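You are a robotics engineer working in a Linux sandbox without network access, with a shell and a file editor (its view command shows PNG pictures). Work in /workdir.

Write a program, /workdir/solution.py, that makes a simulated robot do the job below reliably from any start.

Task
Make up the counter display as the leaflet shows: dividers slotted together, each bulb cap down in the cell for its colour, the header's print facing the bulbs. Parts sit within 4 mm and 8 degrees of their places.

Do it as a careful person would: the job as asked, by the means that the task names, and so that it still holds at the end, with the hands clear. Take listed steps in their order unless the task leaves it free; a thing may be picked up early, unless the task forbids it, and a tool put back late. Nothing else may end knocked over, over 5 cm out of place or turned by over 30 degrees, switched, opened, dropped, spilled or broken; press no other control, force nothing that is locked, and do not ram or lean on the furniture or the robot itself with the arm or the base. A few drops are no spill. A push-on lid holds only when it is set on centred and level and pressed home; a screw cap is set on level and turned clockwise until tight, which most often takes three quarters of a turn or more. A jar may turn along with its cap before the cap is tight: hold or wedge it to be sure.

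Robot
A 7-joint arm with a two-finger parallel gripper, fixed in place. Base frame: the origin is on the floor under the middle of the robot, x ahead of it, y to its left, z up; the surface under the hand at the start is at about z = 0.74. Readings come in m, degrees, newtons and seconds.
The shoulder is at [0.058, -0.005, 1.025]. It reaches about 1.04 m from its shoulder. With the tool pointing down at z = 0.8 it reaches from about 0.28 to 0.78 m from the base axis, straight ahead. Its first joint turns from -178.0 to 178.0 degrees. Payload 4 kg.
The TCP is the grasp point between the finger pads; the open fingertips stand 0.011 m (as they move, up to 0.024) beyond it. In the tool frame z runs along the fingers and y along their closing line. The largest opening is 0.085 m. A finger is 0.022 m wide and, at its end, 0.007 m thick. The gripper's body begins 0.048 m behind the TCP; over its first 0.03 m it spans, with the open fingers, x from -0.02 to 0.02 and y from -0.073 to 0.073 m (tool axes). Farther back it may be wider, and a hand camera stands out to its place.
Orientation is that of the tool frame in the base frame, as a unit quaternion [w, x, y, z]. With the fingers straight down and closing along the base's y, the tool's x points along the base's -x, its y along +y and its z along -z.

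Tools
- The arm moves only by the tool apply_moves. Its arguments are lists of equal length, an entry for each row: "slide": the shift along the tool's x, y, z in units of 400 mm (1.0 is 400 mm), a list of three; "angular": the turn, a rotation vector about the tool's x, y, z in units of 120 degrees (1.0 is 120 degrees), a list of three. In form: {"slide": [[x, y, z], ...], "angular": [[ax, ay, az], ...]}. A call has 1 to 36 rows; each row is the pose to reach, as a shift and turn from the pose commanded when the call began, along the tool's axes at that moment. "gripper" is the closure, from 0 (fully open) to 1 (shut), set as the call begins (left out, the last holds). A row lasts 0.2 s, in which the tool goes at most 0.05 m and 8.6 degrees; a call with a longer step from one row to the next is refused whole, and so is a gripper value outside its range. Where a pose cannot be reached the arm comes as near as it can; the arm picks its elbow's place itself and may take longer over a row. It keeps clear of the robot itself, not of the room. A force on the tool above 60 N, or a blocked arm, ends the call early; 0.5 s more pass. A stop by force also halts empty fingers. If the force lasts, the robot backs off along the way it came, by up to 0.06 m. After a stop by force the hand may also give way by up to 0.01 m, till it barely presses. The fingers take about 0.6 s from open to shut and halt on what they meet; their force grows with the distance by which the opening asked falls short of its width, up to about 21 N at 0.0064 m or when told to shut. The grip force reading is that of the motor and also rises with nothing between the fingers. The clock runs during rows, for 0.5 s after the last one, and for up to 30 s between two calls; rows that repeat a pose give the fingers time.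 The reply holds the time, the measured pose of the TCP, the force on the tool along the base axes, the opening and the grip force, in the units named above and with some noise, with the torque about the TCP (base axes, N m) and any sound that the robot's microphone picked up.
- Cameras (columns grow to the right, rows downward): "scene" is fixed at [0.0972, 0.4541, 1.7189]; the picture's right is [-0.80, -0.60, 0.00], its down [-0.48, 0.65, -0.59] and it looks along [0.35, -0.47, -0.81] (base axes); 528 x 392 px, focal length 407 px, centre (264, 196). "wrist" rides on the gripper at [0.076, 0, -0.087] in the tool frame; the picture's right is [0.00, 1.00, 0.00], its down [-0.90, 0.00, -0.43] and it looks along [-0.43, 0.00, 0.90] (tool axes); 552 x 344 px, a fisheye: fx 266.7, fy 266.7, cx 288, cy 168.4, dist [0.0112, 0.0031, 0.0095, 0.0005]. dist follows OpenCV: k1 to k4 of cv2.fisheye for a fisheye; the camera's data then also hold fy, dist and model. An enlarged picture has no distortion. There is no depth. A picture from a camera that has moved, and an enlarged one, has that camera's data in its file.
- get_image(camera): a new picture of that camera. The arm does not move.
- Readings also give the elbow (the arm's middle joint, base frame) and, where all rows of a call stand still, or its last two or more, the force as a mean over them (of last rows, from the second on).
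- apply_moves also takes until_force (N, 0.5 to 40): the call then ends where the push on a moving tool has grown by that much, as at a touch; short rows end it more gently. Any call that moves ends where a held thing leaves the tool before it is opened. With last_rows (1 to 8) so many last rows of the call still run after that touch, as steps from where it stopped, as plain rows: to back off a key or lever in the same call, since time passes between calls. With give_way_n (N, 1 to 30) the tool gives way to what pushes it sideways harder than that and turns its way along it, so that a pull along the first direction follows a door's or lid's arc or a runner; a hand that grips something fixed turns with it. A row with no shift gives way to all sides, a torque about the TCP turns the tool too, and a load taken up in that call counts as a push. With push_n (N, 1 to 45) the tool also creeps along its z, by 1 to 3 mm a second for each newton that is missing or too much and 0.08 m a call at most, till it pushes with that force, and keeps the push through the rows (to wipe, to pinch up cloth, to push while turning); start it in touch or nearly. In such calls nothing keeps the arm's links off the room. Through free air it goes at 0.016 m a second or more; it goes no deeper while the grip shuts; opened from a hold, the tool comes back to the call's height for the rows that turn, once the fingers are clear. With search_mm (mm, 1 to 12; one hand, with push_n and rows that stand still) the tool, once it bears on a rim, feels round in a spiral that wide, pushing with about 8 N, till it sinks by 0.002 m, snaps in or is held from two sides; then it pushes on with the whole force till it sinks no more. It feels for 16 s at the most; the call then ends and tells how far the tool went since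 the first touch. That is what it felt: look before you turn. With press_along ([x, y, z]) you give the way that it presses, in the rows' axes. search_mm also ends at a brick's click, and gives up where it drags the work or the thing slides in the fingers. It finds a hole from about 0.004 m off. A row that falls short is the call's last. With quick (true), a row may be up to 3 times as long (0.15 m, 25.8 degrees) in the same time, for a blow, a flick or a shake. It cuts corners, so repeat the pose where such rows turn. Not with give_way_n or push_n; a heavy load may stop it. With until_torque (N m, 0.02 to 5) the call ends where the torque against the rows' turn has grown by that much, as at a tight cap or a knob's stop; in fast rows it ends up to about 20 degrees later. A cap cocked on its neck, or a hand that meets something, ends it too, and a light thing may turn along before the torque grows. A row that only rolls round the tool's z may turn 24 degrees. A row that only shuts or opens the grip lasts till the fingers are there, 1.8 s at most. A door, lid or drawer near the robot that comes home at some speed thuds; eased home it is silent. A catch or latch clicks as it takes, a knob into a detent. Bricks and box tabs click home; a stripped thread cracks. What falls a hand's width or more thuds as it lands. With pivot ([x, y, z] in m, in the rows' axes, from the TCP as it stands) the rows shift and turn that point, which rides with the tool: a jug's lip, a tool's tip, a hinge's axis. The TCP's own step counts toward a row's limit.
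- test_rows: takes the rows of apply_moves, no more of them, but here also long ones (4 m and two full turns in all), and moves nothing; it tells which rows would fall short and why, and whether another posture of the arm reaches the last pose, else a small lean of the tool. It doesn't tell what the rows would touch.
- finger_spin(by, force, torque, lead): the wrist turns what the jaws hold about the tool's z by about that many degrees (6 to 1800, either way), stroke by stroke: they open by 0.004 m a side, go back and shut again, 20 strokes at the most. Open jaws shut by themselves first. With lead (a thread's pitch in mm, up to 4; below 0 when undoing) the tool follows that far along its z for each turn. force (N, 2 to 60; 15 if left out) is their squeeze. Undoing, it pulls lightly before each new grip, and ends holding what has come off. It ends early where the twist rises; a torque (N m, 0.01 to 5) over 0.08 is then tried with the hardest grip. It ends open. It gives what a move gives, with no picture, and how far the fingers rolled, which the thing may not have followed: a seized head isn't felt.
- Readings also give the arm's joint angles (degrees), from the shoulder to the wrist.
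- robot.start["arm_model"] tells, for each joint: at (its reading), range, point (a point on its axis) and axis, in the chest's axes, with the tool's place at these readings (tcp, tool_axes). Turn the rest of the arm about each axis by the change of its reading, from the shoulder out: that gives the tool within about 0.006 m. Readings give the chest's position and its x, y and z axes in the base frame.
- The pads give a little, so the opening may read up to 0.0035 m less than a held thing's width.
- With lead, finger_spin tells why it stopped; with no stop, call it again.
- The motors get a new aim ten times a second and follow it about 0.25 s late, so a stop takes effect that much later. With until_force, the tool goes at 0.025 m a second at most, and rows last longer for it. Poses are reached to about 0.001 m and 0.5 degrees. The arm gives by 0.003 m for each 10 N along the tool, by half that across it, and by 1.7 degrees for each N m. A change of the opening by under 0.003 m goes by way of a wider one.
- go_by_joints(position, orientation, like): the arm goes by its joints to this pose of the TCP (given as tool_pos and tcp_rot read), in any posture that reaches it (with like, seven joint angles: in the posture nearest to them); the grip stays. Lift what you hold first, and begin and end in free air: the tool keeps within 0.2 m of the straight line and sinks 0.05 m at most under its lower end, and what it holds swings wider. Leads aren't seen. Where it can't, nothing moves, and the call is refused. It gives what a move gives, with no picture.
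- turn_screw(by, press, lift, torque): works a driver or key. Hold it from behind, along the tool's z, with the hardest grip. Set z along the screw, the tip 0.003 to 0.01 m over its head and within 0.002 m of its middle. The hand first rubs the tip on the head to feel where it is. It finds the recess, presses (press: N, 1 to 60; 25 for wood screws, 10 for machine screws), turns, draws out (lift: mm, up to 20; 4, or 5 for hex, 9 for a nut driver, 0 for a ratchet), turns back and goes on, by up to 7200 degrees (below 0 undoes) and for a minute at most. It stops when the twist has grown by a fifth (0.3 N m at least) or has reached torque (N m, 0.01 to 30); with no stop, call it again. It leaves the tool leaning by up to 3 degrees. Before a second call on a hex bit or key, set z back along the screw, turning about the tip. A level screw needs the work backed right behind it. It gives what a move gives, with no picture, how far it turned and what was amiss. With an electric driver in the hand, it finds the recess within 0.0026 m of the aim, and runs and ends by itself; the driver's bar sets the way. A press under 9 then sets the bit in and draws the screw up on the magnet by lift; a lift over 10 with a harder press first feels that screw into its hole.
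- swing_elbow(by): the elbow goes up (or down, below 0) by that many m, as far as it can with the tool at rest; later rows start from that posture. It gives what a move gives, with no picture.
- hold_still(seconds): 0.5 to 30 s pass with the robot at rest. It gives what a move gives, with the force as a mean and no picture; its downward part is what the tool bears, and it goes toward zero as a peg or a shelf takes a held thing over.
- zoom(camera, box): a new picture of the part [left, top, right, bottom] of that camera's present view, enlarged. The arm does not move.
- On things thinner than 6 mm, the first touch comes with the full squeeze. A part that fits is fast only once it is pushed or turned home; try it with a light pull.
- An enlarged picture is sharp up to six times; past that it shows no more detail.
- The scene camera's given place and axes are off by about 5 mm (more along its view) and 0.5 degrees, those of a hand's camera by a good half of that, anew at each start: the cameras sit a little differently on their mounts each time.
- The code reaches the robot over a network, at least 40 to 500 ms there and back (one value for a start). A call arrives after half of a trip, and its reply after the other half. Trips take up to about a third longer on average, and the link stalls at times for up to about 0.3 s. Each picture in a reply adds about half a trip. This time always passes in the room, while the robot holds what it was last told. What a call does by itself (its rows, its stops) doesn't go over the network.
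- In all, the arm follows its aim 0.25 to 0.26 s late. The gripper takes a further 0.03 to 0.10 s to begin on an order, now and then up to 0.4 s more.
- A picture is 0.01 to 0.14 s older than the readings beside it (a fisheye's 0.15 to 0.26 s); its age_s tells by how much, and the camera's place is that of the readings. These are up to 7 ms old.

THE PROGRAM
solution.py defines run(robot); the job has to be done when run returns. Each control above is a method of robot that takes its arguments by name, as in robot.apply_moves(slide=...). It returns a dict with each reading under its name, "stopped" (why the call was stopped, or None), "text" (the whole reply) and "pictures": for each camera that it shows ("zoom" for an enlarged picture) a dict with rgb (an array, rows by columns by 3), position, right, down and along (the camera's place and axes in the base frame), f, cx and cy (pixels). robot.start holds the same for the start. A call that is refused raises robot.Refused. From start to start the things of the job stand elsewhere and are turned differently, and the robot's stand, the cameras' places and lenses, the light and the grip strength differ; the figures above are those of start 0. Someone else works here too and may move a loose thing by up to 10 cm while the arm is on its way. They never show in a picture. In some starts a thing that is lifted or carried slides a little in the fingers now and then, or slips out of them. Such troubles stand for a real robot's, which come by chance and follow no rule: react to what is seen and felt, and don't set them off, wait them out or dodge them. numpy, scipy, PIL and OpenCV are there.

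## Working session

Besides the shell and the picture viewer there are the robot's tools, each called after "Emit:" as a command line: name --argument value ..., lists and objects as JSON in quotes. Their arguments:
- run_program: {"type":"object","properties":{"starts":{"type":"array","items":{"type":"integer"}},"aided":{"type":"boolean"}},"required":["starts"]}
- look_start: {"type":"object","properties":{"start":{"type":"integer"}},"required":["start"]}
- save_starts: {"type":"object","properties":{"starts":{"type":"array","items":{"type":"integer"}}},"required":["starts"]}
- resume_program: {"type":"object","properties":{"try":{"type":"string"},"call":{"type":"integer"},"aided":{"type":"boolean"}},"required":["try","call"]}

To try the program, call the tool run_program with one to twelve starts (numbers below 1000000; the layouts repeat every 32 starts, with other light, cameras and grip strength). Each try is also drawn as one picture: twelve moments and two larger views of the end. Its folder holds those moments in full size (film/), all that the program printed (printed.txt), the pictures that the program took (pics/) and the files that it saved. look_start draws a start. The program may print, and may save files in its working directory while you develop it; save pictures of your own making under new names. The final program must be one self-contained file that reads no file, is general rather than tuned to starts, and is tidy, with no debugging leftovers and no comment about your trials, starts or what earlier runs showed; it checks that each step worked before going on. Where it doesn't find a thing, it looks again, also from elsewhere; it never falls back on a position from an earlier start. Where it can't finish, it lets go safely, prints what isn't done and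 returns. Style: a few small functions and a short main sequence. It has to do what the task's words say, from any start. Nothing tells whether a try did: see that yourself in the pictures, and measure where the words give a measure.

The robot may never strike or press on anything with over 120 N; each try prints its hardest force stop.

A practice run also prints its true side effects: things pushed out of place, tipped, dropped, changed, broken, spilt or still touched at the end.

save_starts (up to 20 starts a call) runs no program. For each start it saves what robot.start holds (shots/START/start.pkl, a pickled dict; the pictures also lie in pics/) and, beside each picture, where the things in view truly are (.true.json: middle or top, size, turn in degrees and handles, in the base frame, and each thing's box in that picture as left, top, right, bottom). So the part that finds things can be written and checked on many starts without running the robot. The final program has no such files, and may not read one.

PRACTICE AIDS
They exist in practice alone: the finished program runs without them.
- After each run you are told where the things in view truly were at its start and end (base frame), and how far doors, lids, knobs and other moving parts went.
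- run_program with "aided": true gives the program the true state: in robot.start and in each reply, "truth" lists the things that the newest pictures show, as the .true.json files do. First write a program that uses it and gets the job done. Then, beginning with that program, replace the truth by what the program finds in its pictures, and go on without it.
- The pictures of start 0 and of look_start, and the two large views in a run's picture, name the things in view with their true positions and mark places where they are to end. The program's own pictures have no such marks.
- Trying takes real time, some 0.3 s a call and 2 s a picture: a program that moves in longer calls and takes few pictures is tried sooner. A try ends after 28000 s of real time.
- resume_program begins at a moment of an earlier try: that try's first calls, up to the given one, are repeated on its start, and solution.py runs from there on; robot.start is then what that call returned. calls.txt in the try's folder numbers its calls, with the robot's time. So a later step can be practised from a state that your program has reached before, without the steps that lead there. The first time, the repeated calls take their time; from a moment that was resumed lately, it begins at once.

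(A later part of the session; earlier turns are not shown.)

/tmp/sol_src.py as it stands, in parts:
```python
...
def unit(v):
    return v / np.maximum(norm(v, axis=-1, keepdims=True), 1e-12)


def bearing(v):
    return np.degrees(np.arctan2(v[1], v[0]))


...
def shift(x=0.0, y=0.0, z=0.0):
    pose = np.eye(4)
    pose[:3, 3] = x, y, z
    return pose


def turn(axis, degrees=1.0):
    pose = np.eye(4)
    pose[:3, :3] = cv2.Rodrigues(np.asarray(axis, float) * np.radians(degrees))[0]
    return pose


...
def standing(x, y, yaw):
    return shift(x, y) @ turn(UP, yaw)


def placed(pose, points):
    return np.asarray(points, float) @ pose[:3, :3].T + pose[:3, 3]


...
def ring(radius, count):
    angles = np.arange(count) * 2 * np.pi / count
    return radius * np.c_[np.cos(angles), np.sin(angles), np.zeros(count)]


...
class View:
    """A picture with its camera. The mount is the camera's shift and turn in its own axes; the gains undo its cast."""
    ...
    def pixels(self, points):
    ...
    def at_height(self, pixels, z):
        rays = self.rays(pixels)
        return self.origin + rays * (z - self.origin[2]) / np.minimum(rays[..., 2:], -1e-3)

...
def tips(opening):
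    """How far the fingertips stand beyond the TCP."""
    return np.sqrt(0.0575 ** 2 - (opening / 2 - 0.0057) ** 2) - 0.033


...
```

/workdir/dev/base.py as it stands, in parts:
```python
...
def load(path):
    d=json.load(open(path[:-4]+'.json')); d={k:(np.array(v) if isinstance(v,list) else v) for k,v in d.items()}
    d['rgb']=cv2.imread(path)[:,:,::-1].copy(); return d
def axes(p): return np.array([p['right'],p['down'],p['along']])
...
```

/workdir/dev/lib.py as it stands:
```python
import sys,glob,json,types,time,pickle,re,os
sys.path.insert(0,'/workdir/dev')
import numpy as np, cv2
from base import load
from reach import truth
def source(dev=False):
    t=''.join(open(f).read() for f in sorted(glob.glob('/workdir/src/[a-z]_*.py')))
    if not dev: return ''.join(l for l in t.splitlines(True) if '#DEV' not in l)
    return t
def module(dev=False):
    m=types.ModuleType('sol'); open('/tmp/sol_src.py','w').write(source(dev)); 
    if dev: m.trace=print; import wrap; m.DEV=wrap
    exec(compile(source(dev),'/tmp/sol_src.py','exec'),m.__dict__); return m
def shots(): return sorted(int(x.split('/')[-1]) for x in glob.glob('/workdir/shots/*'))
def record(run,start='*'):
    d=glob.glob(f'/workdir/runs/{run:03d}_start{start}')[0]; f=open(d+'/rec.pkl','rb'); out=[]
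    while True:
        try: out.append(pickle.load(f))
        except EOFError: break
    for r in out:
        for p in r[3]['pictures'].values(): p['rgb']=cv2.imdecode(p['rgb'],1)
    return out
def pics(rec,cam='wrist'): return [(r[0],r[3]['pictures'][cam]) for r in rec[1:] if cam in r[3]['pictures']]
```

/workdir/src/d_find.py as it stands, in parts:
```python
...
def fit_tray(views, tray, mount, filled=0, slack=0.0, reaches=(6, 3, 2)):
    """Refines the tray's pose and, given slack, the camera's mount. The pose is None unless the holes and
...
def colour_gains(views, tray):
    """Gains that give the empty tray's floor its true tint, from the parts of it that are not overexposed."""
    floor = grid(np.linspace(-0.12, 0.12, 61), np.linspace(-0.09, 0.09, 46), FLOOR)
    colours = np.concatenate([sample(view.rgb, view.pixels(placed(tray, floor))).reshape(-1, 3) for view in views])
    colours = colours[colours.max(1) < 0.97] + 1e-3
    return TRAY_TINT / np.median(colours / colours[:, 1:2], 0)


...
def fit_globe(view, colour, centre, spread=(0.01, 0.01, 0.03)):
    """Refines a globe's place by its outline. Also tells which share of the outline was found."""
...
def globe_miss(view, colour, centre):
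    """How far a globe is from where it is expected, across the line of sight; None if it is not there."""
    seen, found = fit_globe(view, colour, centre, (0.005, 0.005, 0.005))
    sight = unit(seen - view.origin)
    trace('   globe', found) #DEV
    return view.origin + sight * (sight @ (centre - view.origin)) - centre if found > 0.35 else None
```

View /workdir/v/a.png

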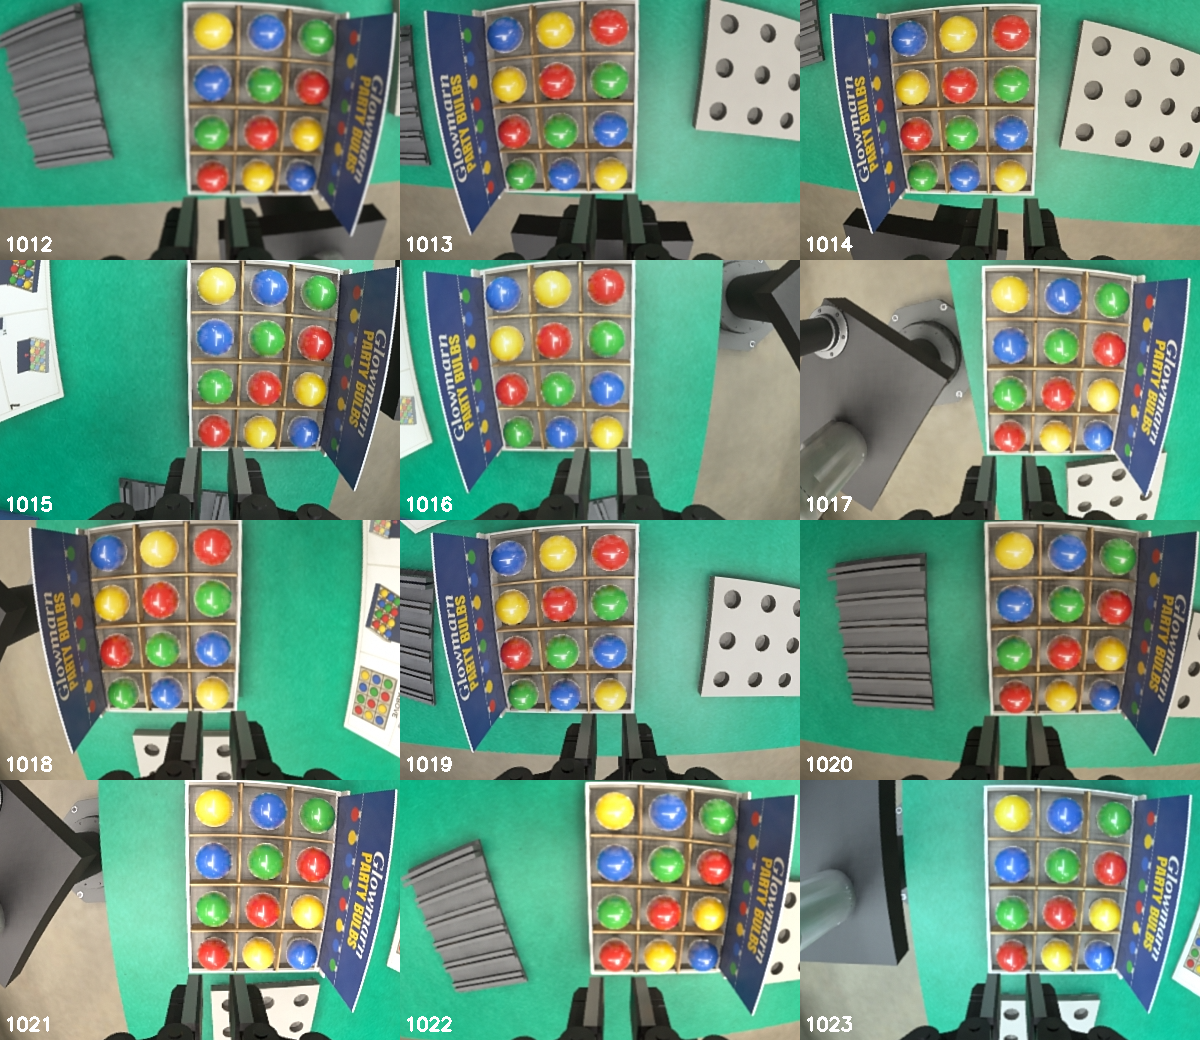

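View /workdir/runs/052_start1022/film.png

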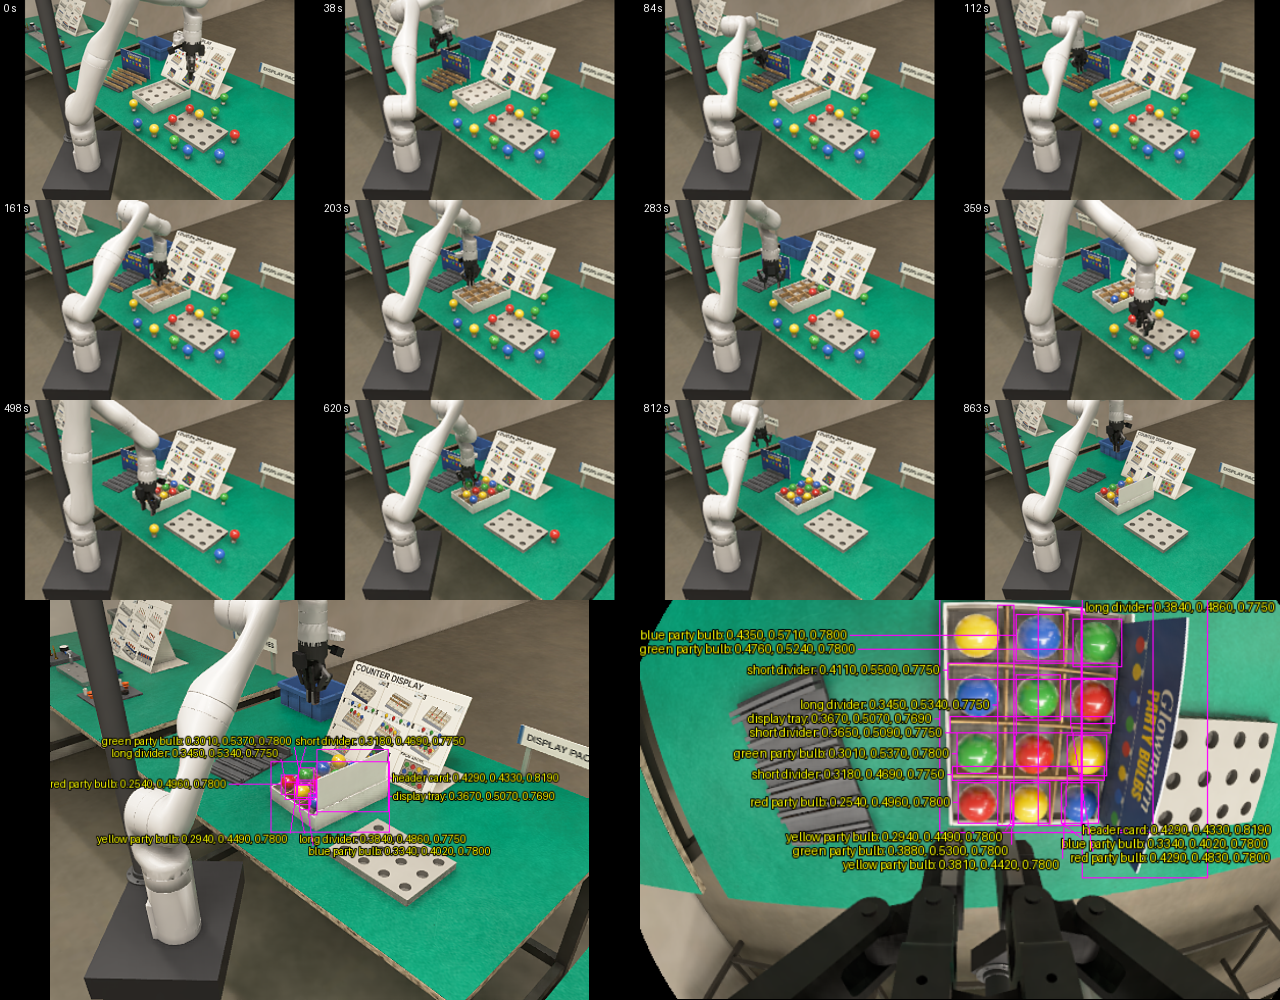

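```bash
cd /workdir && cat dev/base.py; ls runs/052_start1022/pics | grep png | tr '\n' ' '; cat runs/052_start1022/pics/$(ls runs/052_start1022/pics | grep json | tail -1)
```

```text
import numpy as np, json, cv2, pickle
from scipy.spatial.transform import Rotation as Rot
np.set_printoptions(precision=4,suppress=True,linewidth=160)
def rot_of(q): return Rot.from_quat([q[1],q[2],q[3],q[0]]).as_matrix()
def rz(a): return Rot.from_euler('z',a,degrees=True).as_matrix()
def ry(a): return Rot.from_euler('y',a,degrees=True).as_matrix()
def rx(a): return Rot.from_euler('x',a,degrees=True).as_matrix()
def down(yaw,pitch=0): return rz(yaw)@np.diag([-1.,1,-1])@ry(pitch)
CAM=np.array([0.076,0,-0.087])
def load(path):
    d=json.load(open(path[:-4]+'.json')); d={k:(np.array(v) if isinstance(v,list) else v) for k,v in d.items()}
    d['rgb']=cv2.imread(path)[:,:,::-1].copy(); return d
def axes(p): return np.array([p['right'],p['down'],p['along']])
def project(p,P):
    c=(np.atleast_2d(P)-p['position'])@axes(p).T
    if p.get('model')=='fisheye':
        r=np.hypot(c[:,0],c[:,1]); t=np.arctan2(r,c[:,2]); k=p['dist']
        td=t*(1+k[0]*t**2+k[1]*t**4+k[2]*t**6+k[3]*t**8); xy=c[:,:2]*(td/np.maximum(r,1e-9))[:,None]
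    else: xy=c[:,:2]/c[:,2:]
    return xy*p['f']+[p['cx'],p['cy']]
def rays(p,uv):
    xy=(np.atleast_2d(uv)-[p['cx'],p['cy']])/p['f']
    if p.get('model')=='fisheye':
        td=np.hypot(*xy.T); t=td.copy(); k=p['dist']
        for _ in range(10): t=td/(1+k[0]*t**2+k[1]*t**4+k[2]*t**6+k[3]*t**8)
        c=np.c_[xy*(np.sin(t)/np.maximum(td,1e-9))[:,None],np.cos(t)]
    else: c=np.c_[xy,np.ones(len(xy))]
    c=c@axes(p); return c/np.linalg.norm(c,axis=1)[:,None]
def on_z(p,uv,z):
    d=rays(p,uv); return p['position']+d*((z-p['position'][2])/d[:,2])[:,None]
class Arm:
    def __init__(s,robot):
        s.r=robot; s.last=robot.start
    @property
    def p(s): return np.array(s.last['tool_pos'])
    @property
    def R(s): return rot_of(s.last['tcp_rot'])
    def go(s,p,R,step=0.045,hold=1,**kw):
        p=np.array(p,float)
        d=s.R.T@(p-s.p); rv=Rot.from_matrix(s.R.T@R).as_rotvec(degrees=True)
        n=int(max(1,np.ceil(np.linalg.norm(d)/step),np.ceil(np.linalg.norm(rv)/8)))
        f=np.r_[np.arange(1,n+1)/n,[1]*hold]
        s.last=s.r.apply_moves(slide=[list(d*k/0.4) for k in f],angular=[list(rv*k/120) for k in f],**kw)
        l=s.last
        print('t',l['clock'],'err mm',np.round((s.p-p)*1000,1),'deg',np.round(Rot.from_matrix(s.R@R.T).as_rotvec(degrees=True),2),'F',l['force'],'T',l['torque'],'w',l['gripper_width'],l['grip_force'],'j',l['joint angles'],l['stopped'],[x for x in l['text'].split('\n') if x.split(':')[0] not in ('clock','tool_pos','tcp_rot','force','torque','gripper_width','grip_force','joint angles','elbow','chest position','chest axes') and 'joints allow' not in x])
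        return s.last
    def cam(s):
        R=s.R; a=0.4456
        return dict(position=s.p+R@CAM,right=R[:,1],down=R@[-np.cos(a),0,-np.sin(a)],along=R@[-np.sin(a),0,np.cos(a)],f=266.7,cx=288,cy=168.4,model='fisheye',dist=[0.0112,0.0031,0.0095,0.0005])
    def zoom(s,P,half):
        u,v=project(s.cam(),np.array(P,float))[0]
        box=[int(max(0,u-half)),int(max(0,v-half)),int(min(552,u+half)),int(min(344,v+half))]
        r=s.r.zoom(camera='wrist',box=box); print('zoom',box,r['text']); return r['pictures']['zoom']
    def view(s,T,yaw,pitch,dist,**kw):
        R=down(yaw,pitch); a=np.radians(18)
        c=np.array(T)-dist*(R@[-np.sin(a),0,np.cos(a)])
        return s.go(c-R@CAM,R,**kw)
000_scene.png 000_wrist.png 002_wrist.png 005_wrist.png 007_wrist.png 010_wrist.png 012_wrist.png 015_wrist.png 017_wrist.png 020_wrist.png 022_wrist.png 029_wrist.png 037_wrist.png 039_wrist.png 042_wrist.png 049_wrist.png 058_wrist.png 060_wrist.png 063_wrist.png 069_wrist.png 079_wrist.png 082_wrist.png 084_wrist.png 090_wrist.png 100_wrist.png 102_wrist.png 105_wrist.png 111_wrist.png 119_wrist.png 121_wrist.png 124_wrist.png 130_wrist.png 140_wrist.png 142_wrist.png 144_wrist.png 150_wrist.png 159_wrist.png 162_wrist.png 164_wrist.png 170_wrist.png 181_wrist.png 183_wrist.png 185_wrist.png 191_wrist.png 199_wrist.png 201_wrist.png 204_wrist.png 206_wrist.png 211_wrist.png 219_wrist.png 221_wrist.png 223_wrist.png 229_wrist.png 234_wrist.png 237_wrist.png 239_wrist.png 244_wrist.png 253_wrist.png 255_wrist.png 257_wrist.png 263_wrist.png 270_wrist.png 272_wrist.png 275_wrist.png 277_wrist.png 282_wrist.png 291_wrist.png 293_wrist.png 295_wrist.png 300_wrist.png 306_wrist.png 308_wrist.png 310_wrist.png 312_wrist.png 318_wrist.png 329_wrist.png 338_wrist.png 348_wrist.png 359_wrist.png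 366_wrist.png 368_wrist.png 370_wrist.png 375_wrist.png 385_wrist.png 387_wrist.png 389_wrist.png 394_wrist.png 400_wrist.png 402_wrist.png 405_wrist.png 407_wrist.png 412_wrist.png 434_wrist.png {"position": [0.379, 0.6045, 1.1161], "right": [0.6519, -0.7584, -0.0047], "down": [-0.6844, -0.5909, 0.4271], "along": [-0.3267, -0.2752, -0.9041], "f": 266.7, "cx": 288.0, "cy": 168.4, "fy": 266.7, "dist": [0.0112, 0.0031, 0.0095, 0.0005], "model": "fisheye", "age_s": 0.185}
```

```bash
cd /workdir && cat > dev/t_track.py <<'E'
from lib import *
m=module(); d=sys.argv[1]; x,y,yaw=map(float,sys.argv[2:5])
tray=m.standing(x,y,yaw)@m.shift(0,-0.0037)
P=[(f.split('/')[-1][:3],load(f)) for f in sorted(glob.glob(f'/workdir/runs/{d}/pics/*wrist.png'))]
cal=[m.View(p) for n,p in P[2:6]]
t0,mount=m.fit_tray(cal,tray,np.zeros(6),slack=1.0,reaches=(9,4,2,2)); gains=m.colour_gains(cal,t0); tray=t0
for n,p in P[6:]:
    v=m.View(p,mount,gains); best=None
    for filled in (0,4,8,12):
        try: t,_=m.fit_tray([v],tray,mount,filled,reaches=(12,6,3,2))
        except Exception: t=None
        if t is not None: best=t;break
    if best is not None:
        dd=m.inv(t0)@best; print(n,np.round(dd[:2,3]*1000,1),round(m.bearing(dd[:,0]),1),'cam',np.round(m.placed(m.inv(best),v.origin)-[0,0,.74],2)); tray=best
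E
python dev/t_track.py 052_start1022 .349 .519 -141
```

```text
015 [-0.4 -0.7] -0.0 cam [-0.04  0.15  0.3 ]
029 [0.1 0.1] 0.0 cam [-0.13  0.03  0.21]
037 [0.2 0.3] 0.1 cam [-0.04  0.16  0.23]
039 [ 0.4 -0.4] 0.1 cam [ 0.   -0.31  0.31]
049 [ 0.3 -0.1] -0.0 cam [-0.13 -0.04  0.21]
058 [-0.   0.2] 0.0 cam [-0.04  0.09  0.23]
060 [ 0.1 -0.9] -0.1 cam [ 0.05 -0.31  0.31]
069 [-0.1  0.1] -0.0 cam [-0.06 -0.09  0.21]
079 [-0.1  0.3] -0.1 cam [ 0.07 -0.04  0.23]
082 [ 0.2 -1. ] 0.2 cam [ 0.15 -0.32  0.31]
090 [0.2 0.2] -0.0 cam [ 0.   -0.09  0.21]
100 [-0.2  0.5] -0.1 cam [ 0.13 -0.04  0.23]
102 [ 0.4 -1.1] 0.3 cam [ 0.19 -0.31  0.31]
111 [-0.   0.5] -0.0 cam [ 0.07 -0.09  0.21]
119 [-0.1  0.7] -0.1 cam [ 0.2  -0.04  0.23]
130 [-0.2  0.5] 0.1 cam [-0.14  0.    0.24]
140 [-0.9  0.6] 0.2 cam [-0.14  0.    0.2 ]
142 [-0.4  1. ] 0.2 cam [-0.03  0.21  0.26]
144 [-0.7  0.6] 0.3 cam [-0.04  0.18  0.21]
150 [-0.5  0.5] 0.1 cam [-0.08  0.01  0.24]
159 [0.1 1. ] -0.1 cam [-0.08  0.01  0.2 ]
162 [0.1 1.3] -0.3 cam [ 0.18 -0.02  0.26]
164 [0.2 1. ] -0.1 cam [ 0.15 -0.04  0.21]
170 [-0.3  0.9] -0.1 cam [-0.02  0.01  0.24]
181 [-0.6  1. ] -0.0 cam [-0.02  0.01  0.2 ]
191 [-0.6  1.2] -0.0 cam [0.04 0.01 0.23]
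199 [-0.7  1. ] 0.0 cam [0.04 0.01 0.2 ]
201 [-1.   0.7] 0.0 cam [-0.04 -0.05  0.34]
211 [-0.9  0.9] 0.1 cam [-0.15 -0.06  0.24]
219 [-0.8  1.1] 0.0 cam [-0.14 -0.06  0.2 ]
229 [-0.4  0.7] 0.0 cam [-0.08 -0.05  0.24]
234 [-0.3  0.9] -0.1 cam [-0.08 -0.05  0.2 ]
237 [-0.2  1.7] 0.1 cam [0.08 0.23 0.26]
244 [-0.9  0.9] -0.0 cam [-0.02 -0.05  0.23]
253 [-0.7  0.8] -0.0 cam [-0.02 -0.06  0.2 ]
263 [-0.5  0.7] -0.2 cam [ 0.04 -0.06  0.24]
270 [-0.6  1.1] -0.0 cam [ 0.04 -0.06  0.2 ]
272 [-0.7  0.2] 0.0 cam [-0.05 -0.04  0.34]
282 [-1.1  0.2] 0.0 cam [-0.14 -0.11  0.24]
291 [-0.9  0.3] 0.0 cam [-0.14 -0.11  0.21]
300 [-0.9  0.2] -0.0 cam [-0.08 -0.12  0.23]
306 [-0.5  0.4] 0.1 cam [-0.08 -0.12  0.2 ]
318 [-0.8  0.3] 0.0 cam [-0.01 -0.1   0.25]
329 [ 5.7 -2.4] 0.7 cam [-0.01 -0.1   0.24]
338 [-0.2  3.2] 0.4 cam [-0.   -0.1   0.24]
348 [-2.9 12. ] 0.8 cam [-0.   -0.11  0.24]
359 [-6.  20.5] 1.9 cam [ 0.07 -0.06  0.39]
366 [-5.5 20.7] 1.7 cam [ 0.18 -0.18  0.32]
368 [-5.6 21. ] 1.7 cam [ 0.19 -0.17  0.26]
370 [-5.4 21.1] 1.7 cam [ 0.16 -0.19  0.21]
375 [-6.  20.3] 2.0 cam [-0.02 -0.12  0.24]
385 [-5.7 20.2] 2.1 cam [-0.02 -0.12  0.2 ]
394 [-6.  20.7] 2.0 cam [ 0.04 -0.12  0.23]
400 [-6.3 20.2] 2.1 cam [ 0.04 -0.12  0.2 ]
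402 [-6.5 20.4] 2.1 cam [-0.06 -0.03  0.34]
405 [-6.7 21.4] 2.3 cam [-0.   -0.4   0.32]
412 [-6.4 20. ] 2.3 cam [-0.07  0.1   0.34]
```

```bash
cd /workdir && python - <<'E'
import cv2,numpy as np
ims=[]
for n in (308,310,312,318,329,348,366,368,375):
    im=cv2.imread(f'runs/052_start1022/pics/{n}_wrist.png'); im=cv2.resize(im[40:344,120:456],None,fx=1.3,fy=1.3,interpolation=cv2.INTER_CUBIC)
    cv2.putText(im,str(n),(4,24),0,0.7,(255,255,255),2); ims.append(im)
cv2.imwrite('v/a.png',np.vstack([np.hstack(ims[i:i+3]) for i in (0,3,6)]))
E
sed -n 268,335p runs/052_start1022/calls.txt | tr '\n' ';'
```

```text
268 570.5 s get_image;269 575.4 s apply_moves;270 575.8 s get_image;271 579.3 s apply_moves;272 581.1 s apply_moves;273 583.2 s apply_moves;274 587.5 s apply_moves;275 587.9 s get_image;276 592.0 s apply_moves;277 593.3 s apply_moves;278 594.6 s apply_moves;279 596.9 s apply_moves;280 599.0 s apply_moves;281 601.1 s apply_moves;282 618.2 s apply_moves;283 619.9 s apply_moves;284 621.8 s apply_moves;285 622.2 s get_image;286 626.1 s apply_moves;287 628.2 s apply_moves;288 630.3 s apply_moves;289 632.4 s apply_moves;290 649.4 s apply_moves;291 651.1 s apply_moves;292 653.0 s apply_moves;293 653.4 s get_image;294 657.3 s apply_moves;295 658.6 s apply_moves;296 659.9 s apply_moves;297 662.1 s apply_moves;298 664.2 s apply_moves;299 666.4 s apply_moves;300 683.5 s apply_moves;301 685.2 s apply_moves;302 687.1 s apply_moves;303 687.5 s get_image;304 691.3 s apply_moves;305 692.6 s apply_moves;306 693.9 s apply_moves;307 696.2 s apply_moves;308 698.3 s apply_moves;309 700.4 s apply_moves;310 717.5 s apply_moves;311 719.1 s apply_moves;312 722.1 s apply_moves;313 722.4 s get_image;314 725.4 s apply_moves;315 729.1 s apply_moves;316 730.4 s apply_moves;317 732.3 s apply_moves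;318 734.8 s apply_moves;319 735.2 s get_image;320 738.4 s apply_moves;321 738.8 s get_image;322 742.4 s apply_moves;323 742.8 s get_image;324 746.5 s apply_moves;325 748.4 s apply_moves;326 750.5 s apply_moves;327 753.8 s apply_moves;328 754.2 s get_image;329 758.1 s apply_moves;330 759.4 s apply_moves;331 760.6 s apply_moves;332 763.5 s apply_moves;333 764.8 s apply_moves;334 766.0 s apply_moves;335 767.3 s apply_moves;
```

View /workdir/v/a.png

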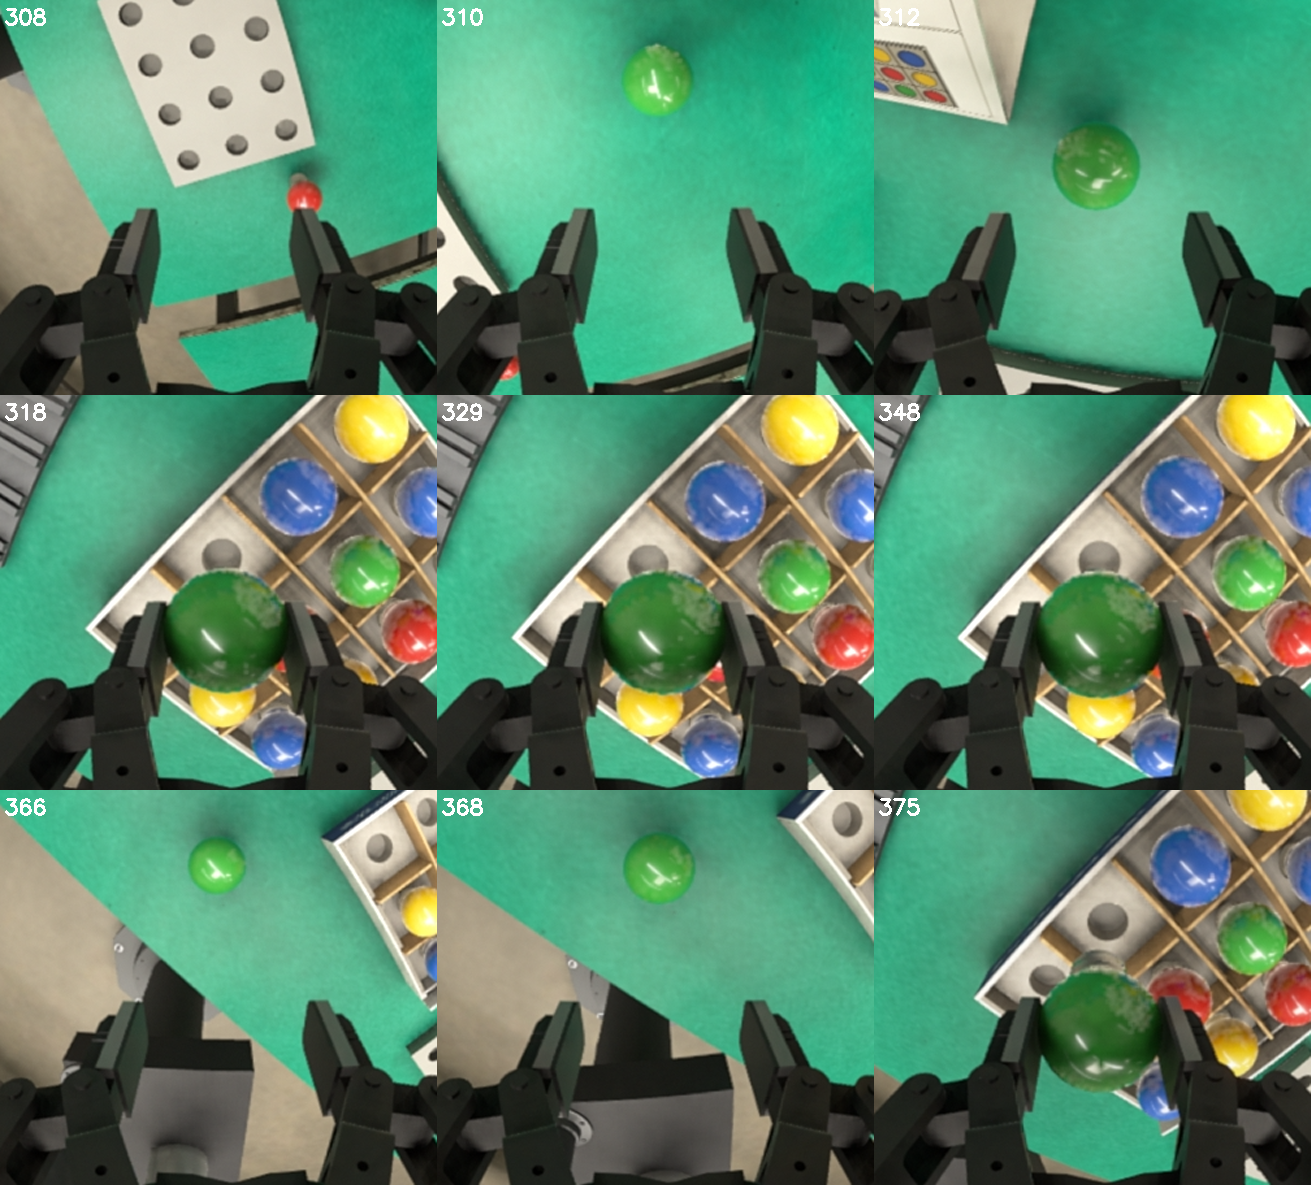

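```bash
cd /workdir && cat dev/ev.py; sed -n '/^def put(/,/^def free_spot/p' src/f_put.py; for r in 42 43 44 45 46 47 48 49 50; do python dev/ev.py $r 2>/dev/null; done > /tmp/ev_all.txt; wc /tmp/ev_all.txt; grep -o "pressed 1 -\?[0-9]*" /tmp/ev_all.txt | sort | uniq -c
```

```text
import sys,glob,re
import numpy as np
for d in sorted(glob.glob(f'/workdir/runs/{int(sys.argv[1]):03d}_start*'),key=lambda d:int(d.split('start')[1])):
    L=open(d+'/log.txt').read().split('\n'); n=0; out=[]; miss=0; tries=0
    for l in L:
        m=re.match(r'  #(\d+)',l)
        if m: n=int(m[1])
        if 'left the tool' in l: out.append(f'#{n} SLIP '+re.search(r'p=\[.*?\]',l)[0])
        elif m and 'stopped' in l and 'as much as was asked' not in l and 'it sank' not in l: out.append(f'#{n} '+l[l.index('stopped'):][:90])
        m=re.search(r'TRUE held (\w+) moved in hand mm \(tool axes\) \[(.*?)\].*tilt (\d+)',l)
        if m and (np.abs(np.array(m[2].split(),float)).max()>2.6 or int(m[3])>2): out.append(f'#{n} slid {m[1]} [{m[2]}] tilt {m[3]}')
        m=re.search(r'held .* tray \[(.*?)\]',l)
        if m and np.abs(np.array(m[1].split(),float)).max()>0.004: out.append(f'#{n} tray moved {m[1]}')
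        if 'tray None' in l: out.append(f'#{n} notray')
        m=re.search(r'short of seat (\S+)',l)
        if m:
            tries+=1
            if float(m[1])>0.003: out.append(f'#{n} short {float(m[1])*1000:.0f}')
        if l.startswith('NOTE'): out.append(f'#{n} '+l[5:])
    print(d.split('/')[-1],f'({tries} puts):','; '.join(out))
def put(bench, seat, held, outline, entry, measure):
    """Lowers the thing in the hand to its seat; entry is how far above it the thing may first touch.
    True once it is down, with the hand still shut."""
    arm = bench.arm
    for width in (4, 5, 7, 9):
        held = aim(bench, seat, held, outline, measure)
        down = bench.tray @ seat @ inv(held)
        if arm.feel(shift(z=entry + 0.004) @ down):
            arm.trim(shift(z=entry + 0.004) @ down)
            arm.feel(shift(z=-entry - 0.008) @ arm.pose, 5.0, 0.003)
        trace('   short of seat', arm.measured[2, 3] - down[2, 3]) #DEV
        for options in ({}, {}, {"search_mm": width}):
            if 0.005 < arm.measured[2, 3] - down[2, 3] < entry:
                arm.press(**options)
                trace('NOTE pressed', len(options), round((arm.measured[2, 3] - down[2, 3]) * 1000)) #DEV
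        if arm.measured[2, 3] - down[2, 3] < 0.005:
            return True
        arm.line(shift(z=0.015) @ arm.pose)
    return False


def free_spot(arm):
   71  5263 28802 /tmp/ev_all.txt
     11 pressed 1 -1
     11 pressed 1 0
      4 pressed 1 1
      1 pressed 1 2
      1 pressed 1 3
      1 pressed 1 4
      2 pressed 1 5
      1 pressed 1 6
```

```bash
cd /workdir && cat > /tmp/t.py <<'E'
import sys; sys.path.insert(0,'/workdir/dev')
from lib import *
m=module(); d='052_start1022'
tray=m.standing(.349,.519,-141)@m.shift(0,-0.0037)
P=dict((f.split('/')[-1][:3],load(f)) for f in sorted(glob.glob(f'/workdir/runs/{d}/pics/*wrist.png')))
cal=[m.View(P[n]) for n in ('005','007','010','012')]
t0,mount=m.fit_tray(cal,tray,np.zeros(6),slack=1.0,reaches=(9,4,2,2)); gains=m.colour_gains(cal,t0)
def tool(v):
    c=m.shift(*v.picture['position']); c[:3,:3]=np.transpose([v.picture[k] for k in ('right','down','along')])
    return c@m.inv(m.shift(*m.CAMERA)@m.turn(m.Y,-m.CAMERA_LEAN)@m.turn(m.UP,90))
cols=dict(zip('GRYB',('green','red','yellow','blue')))
for n,c in zip('130 150 170 191 211 229 244 263 282 300 318 329 338 348 375 394'.split(),'GRYBBGRYYBGGGGGR'):
    v=m.View(P[n],mount,gains); T=tool(v); nom=m.placed(T,[0,0,m.tips(0.045)-0.008])
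    s,f=m.fit_globe(v,cols[c],nom,(0.005,0.005,0.005)); s,f=m.fit_globe(v,cols[c],s,(0.003,0.003,0.003))
    print(n,c,'pitch',round(np.degrees(np.arcsin(T[2,0])),1),'globe in tool, off nominal mm',np.round((s-nom)@T[:3,:3]*1000,1),round(f,2),'miss',np.round(m.globe_miss(v,cols[c],nom)@T[:3,:3]*1000,1))
for n in ('310','312'):
    v=m.View(P[n],mount,gains); T=tool(v); s,f=m.fit_globe(v,'green',np.array([.688,.455,.79]),(0.005,0.005,0.005)); print(n,s,f,v.at_height(v.pixels(s),.79),'pitch',round(np.degrees(np.arcsin(T[2,0])),1), T[:3,3], m.placed(T,[0,0,0.06+m.tips(0.045)-0.008]))
E
python /tmp/t.py
```

```text
130 G pitch 0.2 globe in tool, off nominal mm [-1.7 -0.   1.2] 0.6 miss [-0.5 -0.1 -0.4]
150 R pitch -0.0 globe in tool, off nominal mm [-0.1 -0.2  2.1] 0.92 miss [ 1.  -0.3  0.7]
170 Y pitch -0.1 globe in tool, off nominal mm [ 0.8 -0.1  1.7] 0.96 miss [ 1.3 -0.2  1. ]
191 B pitch -0.1 globe in tool, off nominal mm [-0.6 -0.4  0.7] 0.69 miss [-0.1 -0.3 -0. ]
211 B pitch -0.1 globe in tool, off nominal mm [-0.4 -0.1  1. ] 0.71 miss [ 0.2 -0.1  0.2]
229 G pitch 0.1 globe in tool, off nominal mm [-0.5 -0.2  1.6] 0.56 miss [ 0.4 -0.3  0.3]
244 R pitch -0.1 globe in tool, off nominal mm [ 0.  -0.3  1.4] 0.83 miss [ 0.7 -0.3  0.5]
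263 Y pitch -0.1 globe in tool, off nominal mm [-0.7 -0.3  1.1] 0.83 miss [ 0.1 -0.3  0.1]
282 Y pitch 3.7 globe in tool, off nominal mm [-0.4 -0.2  1.1] 0.75 miss [ 0.3 -0.2  0.2]
300 B pitch 0.1 globe in tool, off nominal mm [-1.9  0.1  1.2] 0.73 miss [-0.6  0.  -0.5]Traceback (most recent call last):
  File "/tmp/t.py", line 15, in <module>
    print(n,c,'pitch',round(np.degrees(np.arcsin(T[2,0])),1),'globe in tool, off nominal mm',np.round((s-nom)@T[:3,:3]*1000,1),round(f,2),'miss',np.round(m.globe_miss(v,cols[c],nom)@T[:3,:3]*1000,1))
                                                                                                                                                          ~~~~~~~~~~~~~~~~~~~~~~~~~~~^~~~~~~~~
ValueError: matmul: Input operand 0 does not have enough dimensions (has 0, gufunc core with signature (n?,k),(k,m?)->(n?,m?) requires 1)
```

```bash
cd /workdir && sed -i "s/,'miss',np.round(m.globe_miss(v,cols\[c\],nom)@T\[:3,:3\]\*1000,1))/,'px',np.round(v.pixels(s),1),np.round(v.pixels(nom),1),m.fit_globe(v,cols[c],nom,(0.005,0.005,0.005))[1])/" /tmp/t.py && cat >> /tmp/t.py <<'E'
ims=[]
for n in ('229','318','329','375'):
    v=m.View(P[n],mount,gains); T=tool(v); nom=m.placed(T,[0,0,m.tips(0.045)-0.008])
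    im=cv2.resize(P[n]['rgb'][140:300,208:368,::-1],None,fx=4,fy=4,interpolation=cv2.INTER_CUBIC).copy()
    sight=nom-v.origin; r=m.unit(np.cross(v.axes[1],sight)); c=m.ring(m.GLOBE,48)@np.array([r,np.cross(r,m.unit(sight)),sight])
    for p in v.pixels(v.origin+c+sight*np.sqrt(1-(m.GLOBE/m.norm(sight))**2)): cv2.circle(im,tuple(np.int32((p+0.5-(208,140))*4)),2,(255,0,255),-1)
    ims.append(im)
cv2.imwrite('v/a.png',np.vstack([np.hstack(ims[:2]),np.hstack(ims[2:])]))
E
python /tmp/t.py | tail -9
```

```text
300 B pitch 0.1 globe in tool, off nominal mm [-1.9  0.1  1.2] 0.73 px [293.9 225.2] [293.8 223.5] 0.7291666666666666
318 G pitch 12.0 globe in tool, off nominal mm [  7.6  -1.1 -14.4] 0.33 px [292.2 230.4] [293.8 223.5] 0.3333333333333333
329 G pitch 12.0 globe in tool, off nominal mm [  7.5  -1.3 -15.3] 0.42 px [291.7 232.1] [293.8 223.5] 0.375
338 G pitch 11.2 globe in tool, off nominal mm [ 10.3  -0.4 -21. ] 0.35 px [294.3 236. ] [293.8 223.5] 0.4166666666666667
348 G pitch 11.3 globe in tool, off nominal mm [  9.4  -0.5 -19.8] 0.42 px [294.  235.7] [293.8 223.5] 0.3541666666666667
375 G pitch -0.3 globe in tool, off nominal mm [-2.6 -0.4  2. ] 0.6 px [292.8 225.3] [293.8 223.5] 0.6041666666666666
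394 R pitch 0.1 globe in tool, off nominal mm [ 0.2 -0.3  0.6] 0.77 px [293.2 222.4] [293.8 223.5] 0.7708333333333334
310 [0.6883 0.455  0.7879] 0.9166666666666666 [0.6877 0.4551 0.79  ] pitch 0.8 [0.6872 0.4149 0.9151] [0.6977 0.4223 0.8422]
312 [0.6873 0.4552 0.7892] 0.9791666666666666 [0.6874 0.4554 0.79  ] pitch 11.7 [0.6806 0.4422 0.8624] [0.6882 0.4551 0.7899]
```

View /workdir/v/a.png

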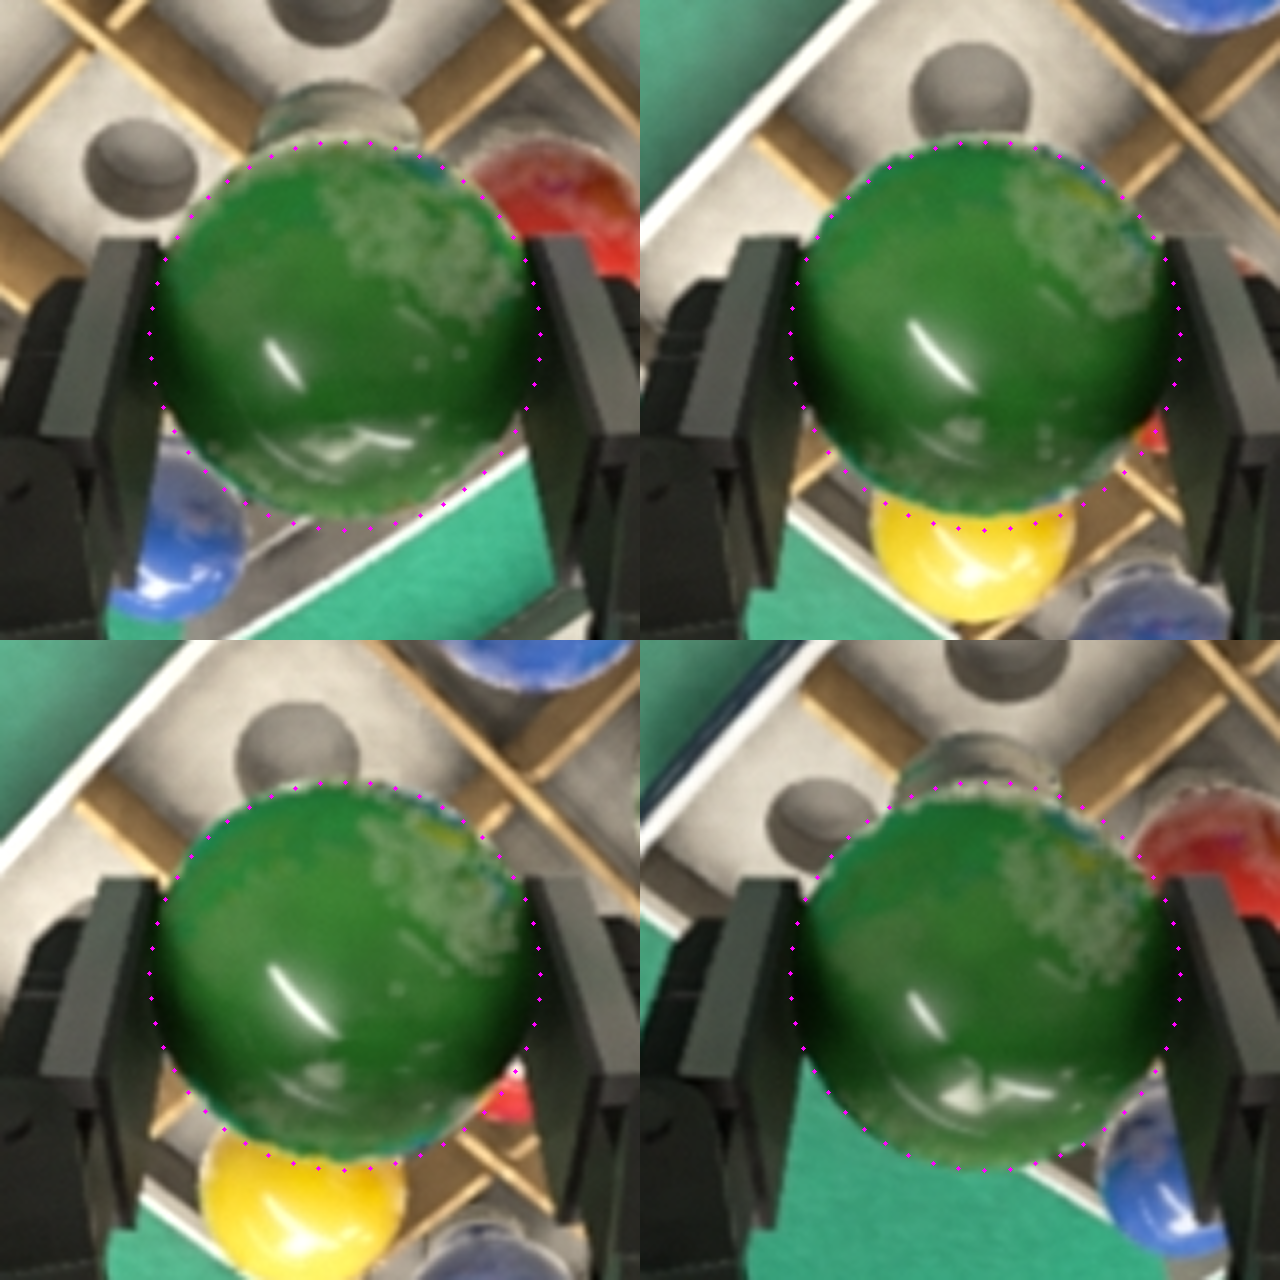

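```bash
cd /workdir && sed -n 1,40p dev/t_tilt.py; ls -d runs/04[2-9]* runs/050* | wc -l; grep -m3 -n "mount\|gains" runs/050_start168/log.txt; sed -n 1,60p dev/wrap.py; nproc
```

```text
from lib import *
import collections
for d in sorted(glob.glob('/workdir/runs/*')):
    if not os.path.exists(d+'/rec.pkl'): continue
    f=open(d+'/rec.pkl','rb'); seen=[]; snd=[]
    while True:
        try: n,name,kw,r=pickle.load(f)
        except Exception: break
        if re.search('thud|knock|crack|clat',r.get('text','').split('truth')[0]): snd.append((n,name,r.get('tool_pos'),r.get('gripper_width')))
        for t in r.get('truth') or []:
            if 'bulb' in t['name'] and t['tilt']>8 and t['centre'][2]<0.8:
                if not any(np.linalg.norm(np.array(t['centre'])-c)<0.01 for _,_,c,_ in seen): seen.append((n,t['name'],t['centre'],t['tilt']))
    if seen or snd: print(d.split('/')[-1],seen[:5],'SOUND',snd)
71
import cv2,pickle,sys,time,numpy as np
np.set_printoptions(precision=4,suppress=True,linewidth=200)
LOG=None; REC=None
def trace(*a):
    global LOG
    if LOG is None: LOG=open('log.txt','w')
    print(*a,file=LOG,flush=True)
def truth(name=''):
    return [t for t in (REC.truth if REC else []) if name in t['name']]
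class Rec:
    def __init__(s,robot):
        global REC; REC=s
        s._r=robot; s.start=robot.start; s.Refused=robot.Refused; s.n=0; s.f=open('rec.pkl','wb'); s._save('start',{},robot.start); s.truth=robot.start.get('truth',[]); s.t0=time.time()
    def _save(s,name,kw,r):
        q={k:v for k,v in r.items() if k!='pictures'}; q['pictures']={c:{k:(v if k!='rgb' else cv2.imencode('.png',v)[1]) for k,v in p.items()} for c,p in r.get('pictures',{}).items()}
        pickle.dump((s.n,name,kw,q),s.f); s.f.flush()
    def __getattr__(s,name):
        f=getattr(s._r,name)
        def call(**kw):
            r=f(**kw); s.n+=1; s._save(name,kw,r)
            if r.get('truth'): s.truth=r['truth']
            extra=[x for x in r['text'].split('\n') if x.split(':')[0] not in ('clock','tool_pos','tcp_rot','force','torque','gripper_width','grip_force','joint angles','elbow','chest position','chest axes','mean force','truth') and 'joints allow' not in x and x.strip()]
            o={k:(round(v,3) if isinstance(v,float) else v) for k,v in kw.items() if k not in('slide','angular')}
            if 'slide' in kw: o['rows']=len(kw['slide'])
            trace(f"  #{s.n} {name} {o} t={r.get('clock')} p={r.get('tool_pos')} F={r.get('force')} T={r.get('torque')} w={r.get('gripper_width')} g={r.get('grip_force')} j={[round(x) for x in r.get('joint angles',[])]}",r.get('stopped') or '',' | '.join(extra)[:300])
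            return r
        return call
def near(name,p):
    T=truth(name)
    return min(T,key=lambda t:np.linalg.norm(np.array(t['centre'])-p)) if T else None
def card(c,kind):
    if c is None: return
    h=0.075 if kind=='header' else 0.013; m=c[:3,3]-c[:3,2]*h; t=near(kind,m)
    if t: trace('   TRUE card err mm',np.round((np.array(t['centre'])-m)@c[:3,:3]*1000,1),'yaw',round((t['yaw']-np.degrees(np.arctan2(c[1,0],c[0,0]))+90)%180-90,1),'tilt',t['tilt'])
def bulb(b,miss):
    m=b[:3,3]-b[:3,2]*0.014; t=near('bulb',m); tilt=round(np.degrees(np.arccos(min(1,b[2,2]))))
    if tilt: trace('NOTE lying bulb at',b[:3,3].round(3),'cap toward',round(np.degrees(np.arctan2(-b[1,2],-b[0,2]))))
    trace('   low look miss',None if miss is None else (miss*1000).round(1),'z',b[2,3].round(4))
    if t and np.linalg.norm(np.array(t['centre'])-m)<0.02: trace('   TRUE bulb err mm',np.round((np.array(t['centre'])-m)*1000,1),'tilt',t['tilt'],'yaw',t['yaw'])
def held(tool,h,seen):
    c=tool@h; t=near('',c[:3,3]-[0,0,0.014] if h[2,3]>-1 else 0)
    for name,dz in (('divider',0.013),('header',0.075),('bulb',0.014)):
        m=c[:3,3]-c[:3,2]*dz; t=near(name,m)
        if t and np.linalg.norm(np.array(t['centre'])-m)<0.02:
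            trace('   TRUE held',name,'moved in hand mm (tool axes)',np.round((np.array(t['centre'])-m)@tool[:3,:3]*1000,1),'left after look',None if seen is None else np.round((np.array(t['centre'])-seen[:3,3]+seen[:3,2]*dz)@tool[:3,:3]*1000,1),'tilt',t['tilt'])
def strip(score,c,kind):
    if c is None: trace('   strip none',score); return
    t=near(kind,c[:3,3]); trace('NOTE strip',round(float(score),2),c[:3,3].round(3),'top toward',round(np.degrees(np.arctan2(c[1,1],c[0,1]))),'slope',round(np.degrees(c[2,0]),1))
    if t: trace('   TRUE strip err mm',np.round((np.array(t['centre'])-c[:3,3])@c[:3,:3]*1000,1),t)
2
```

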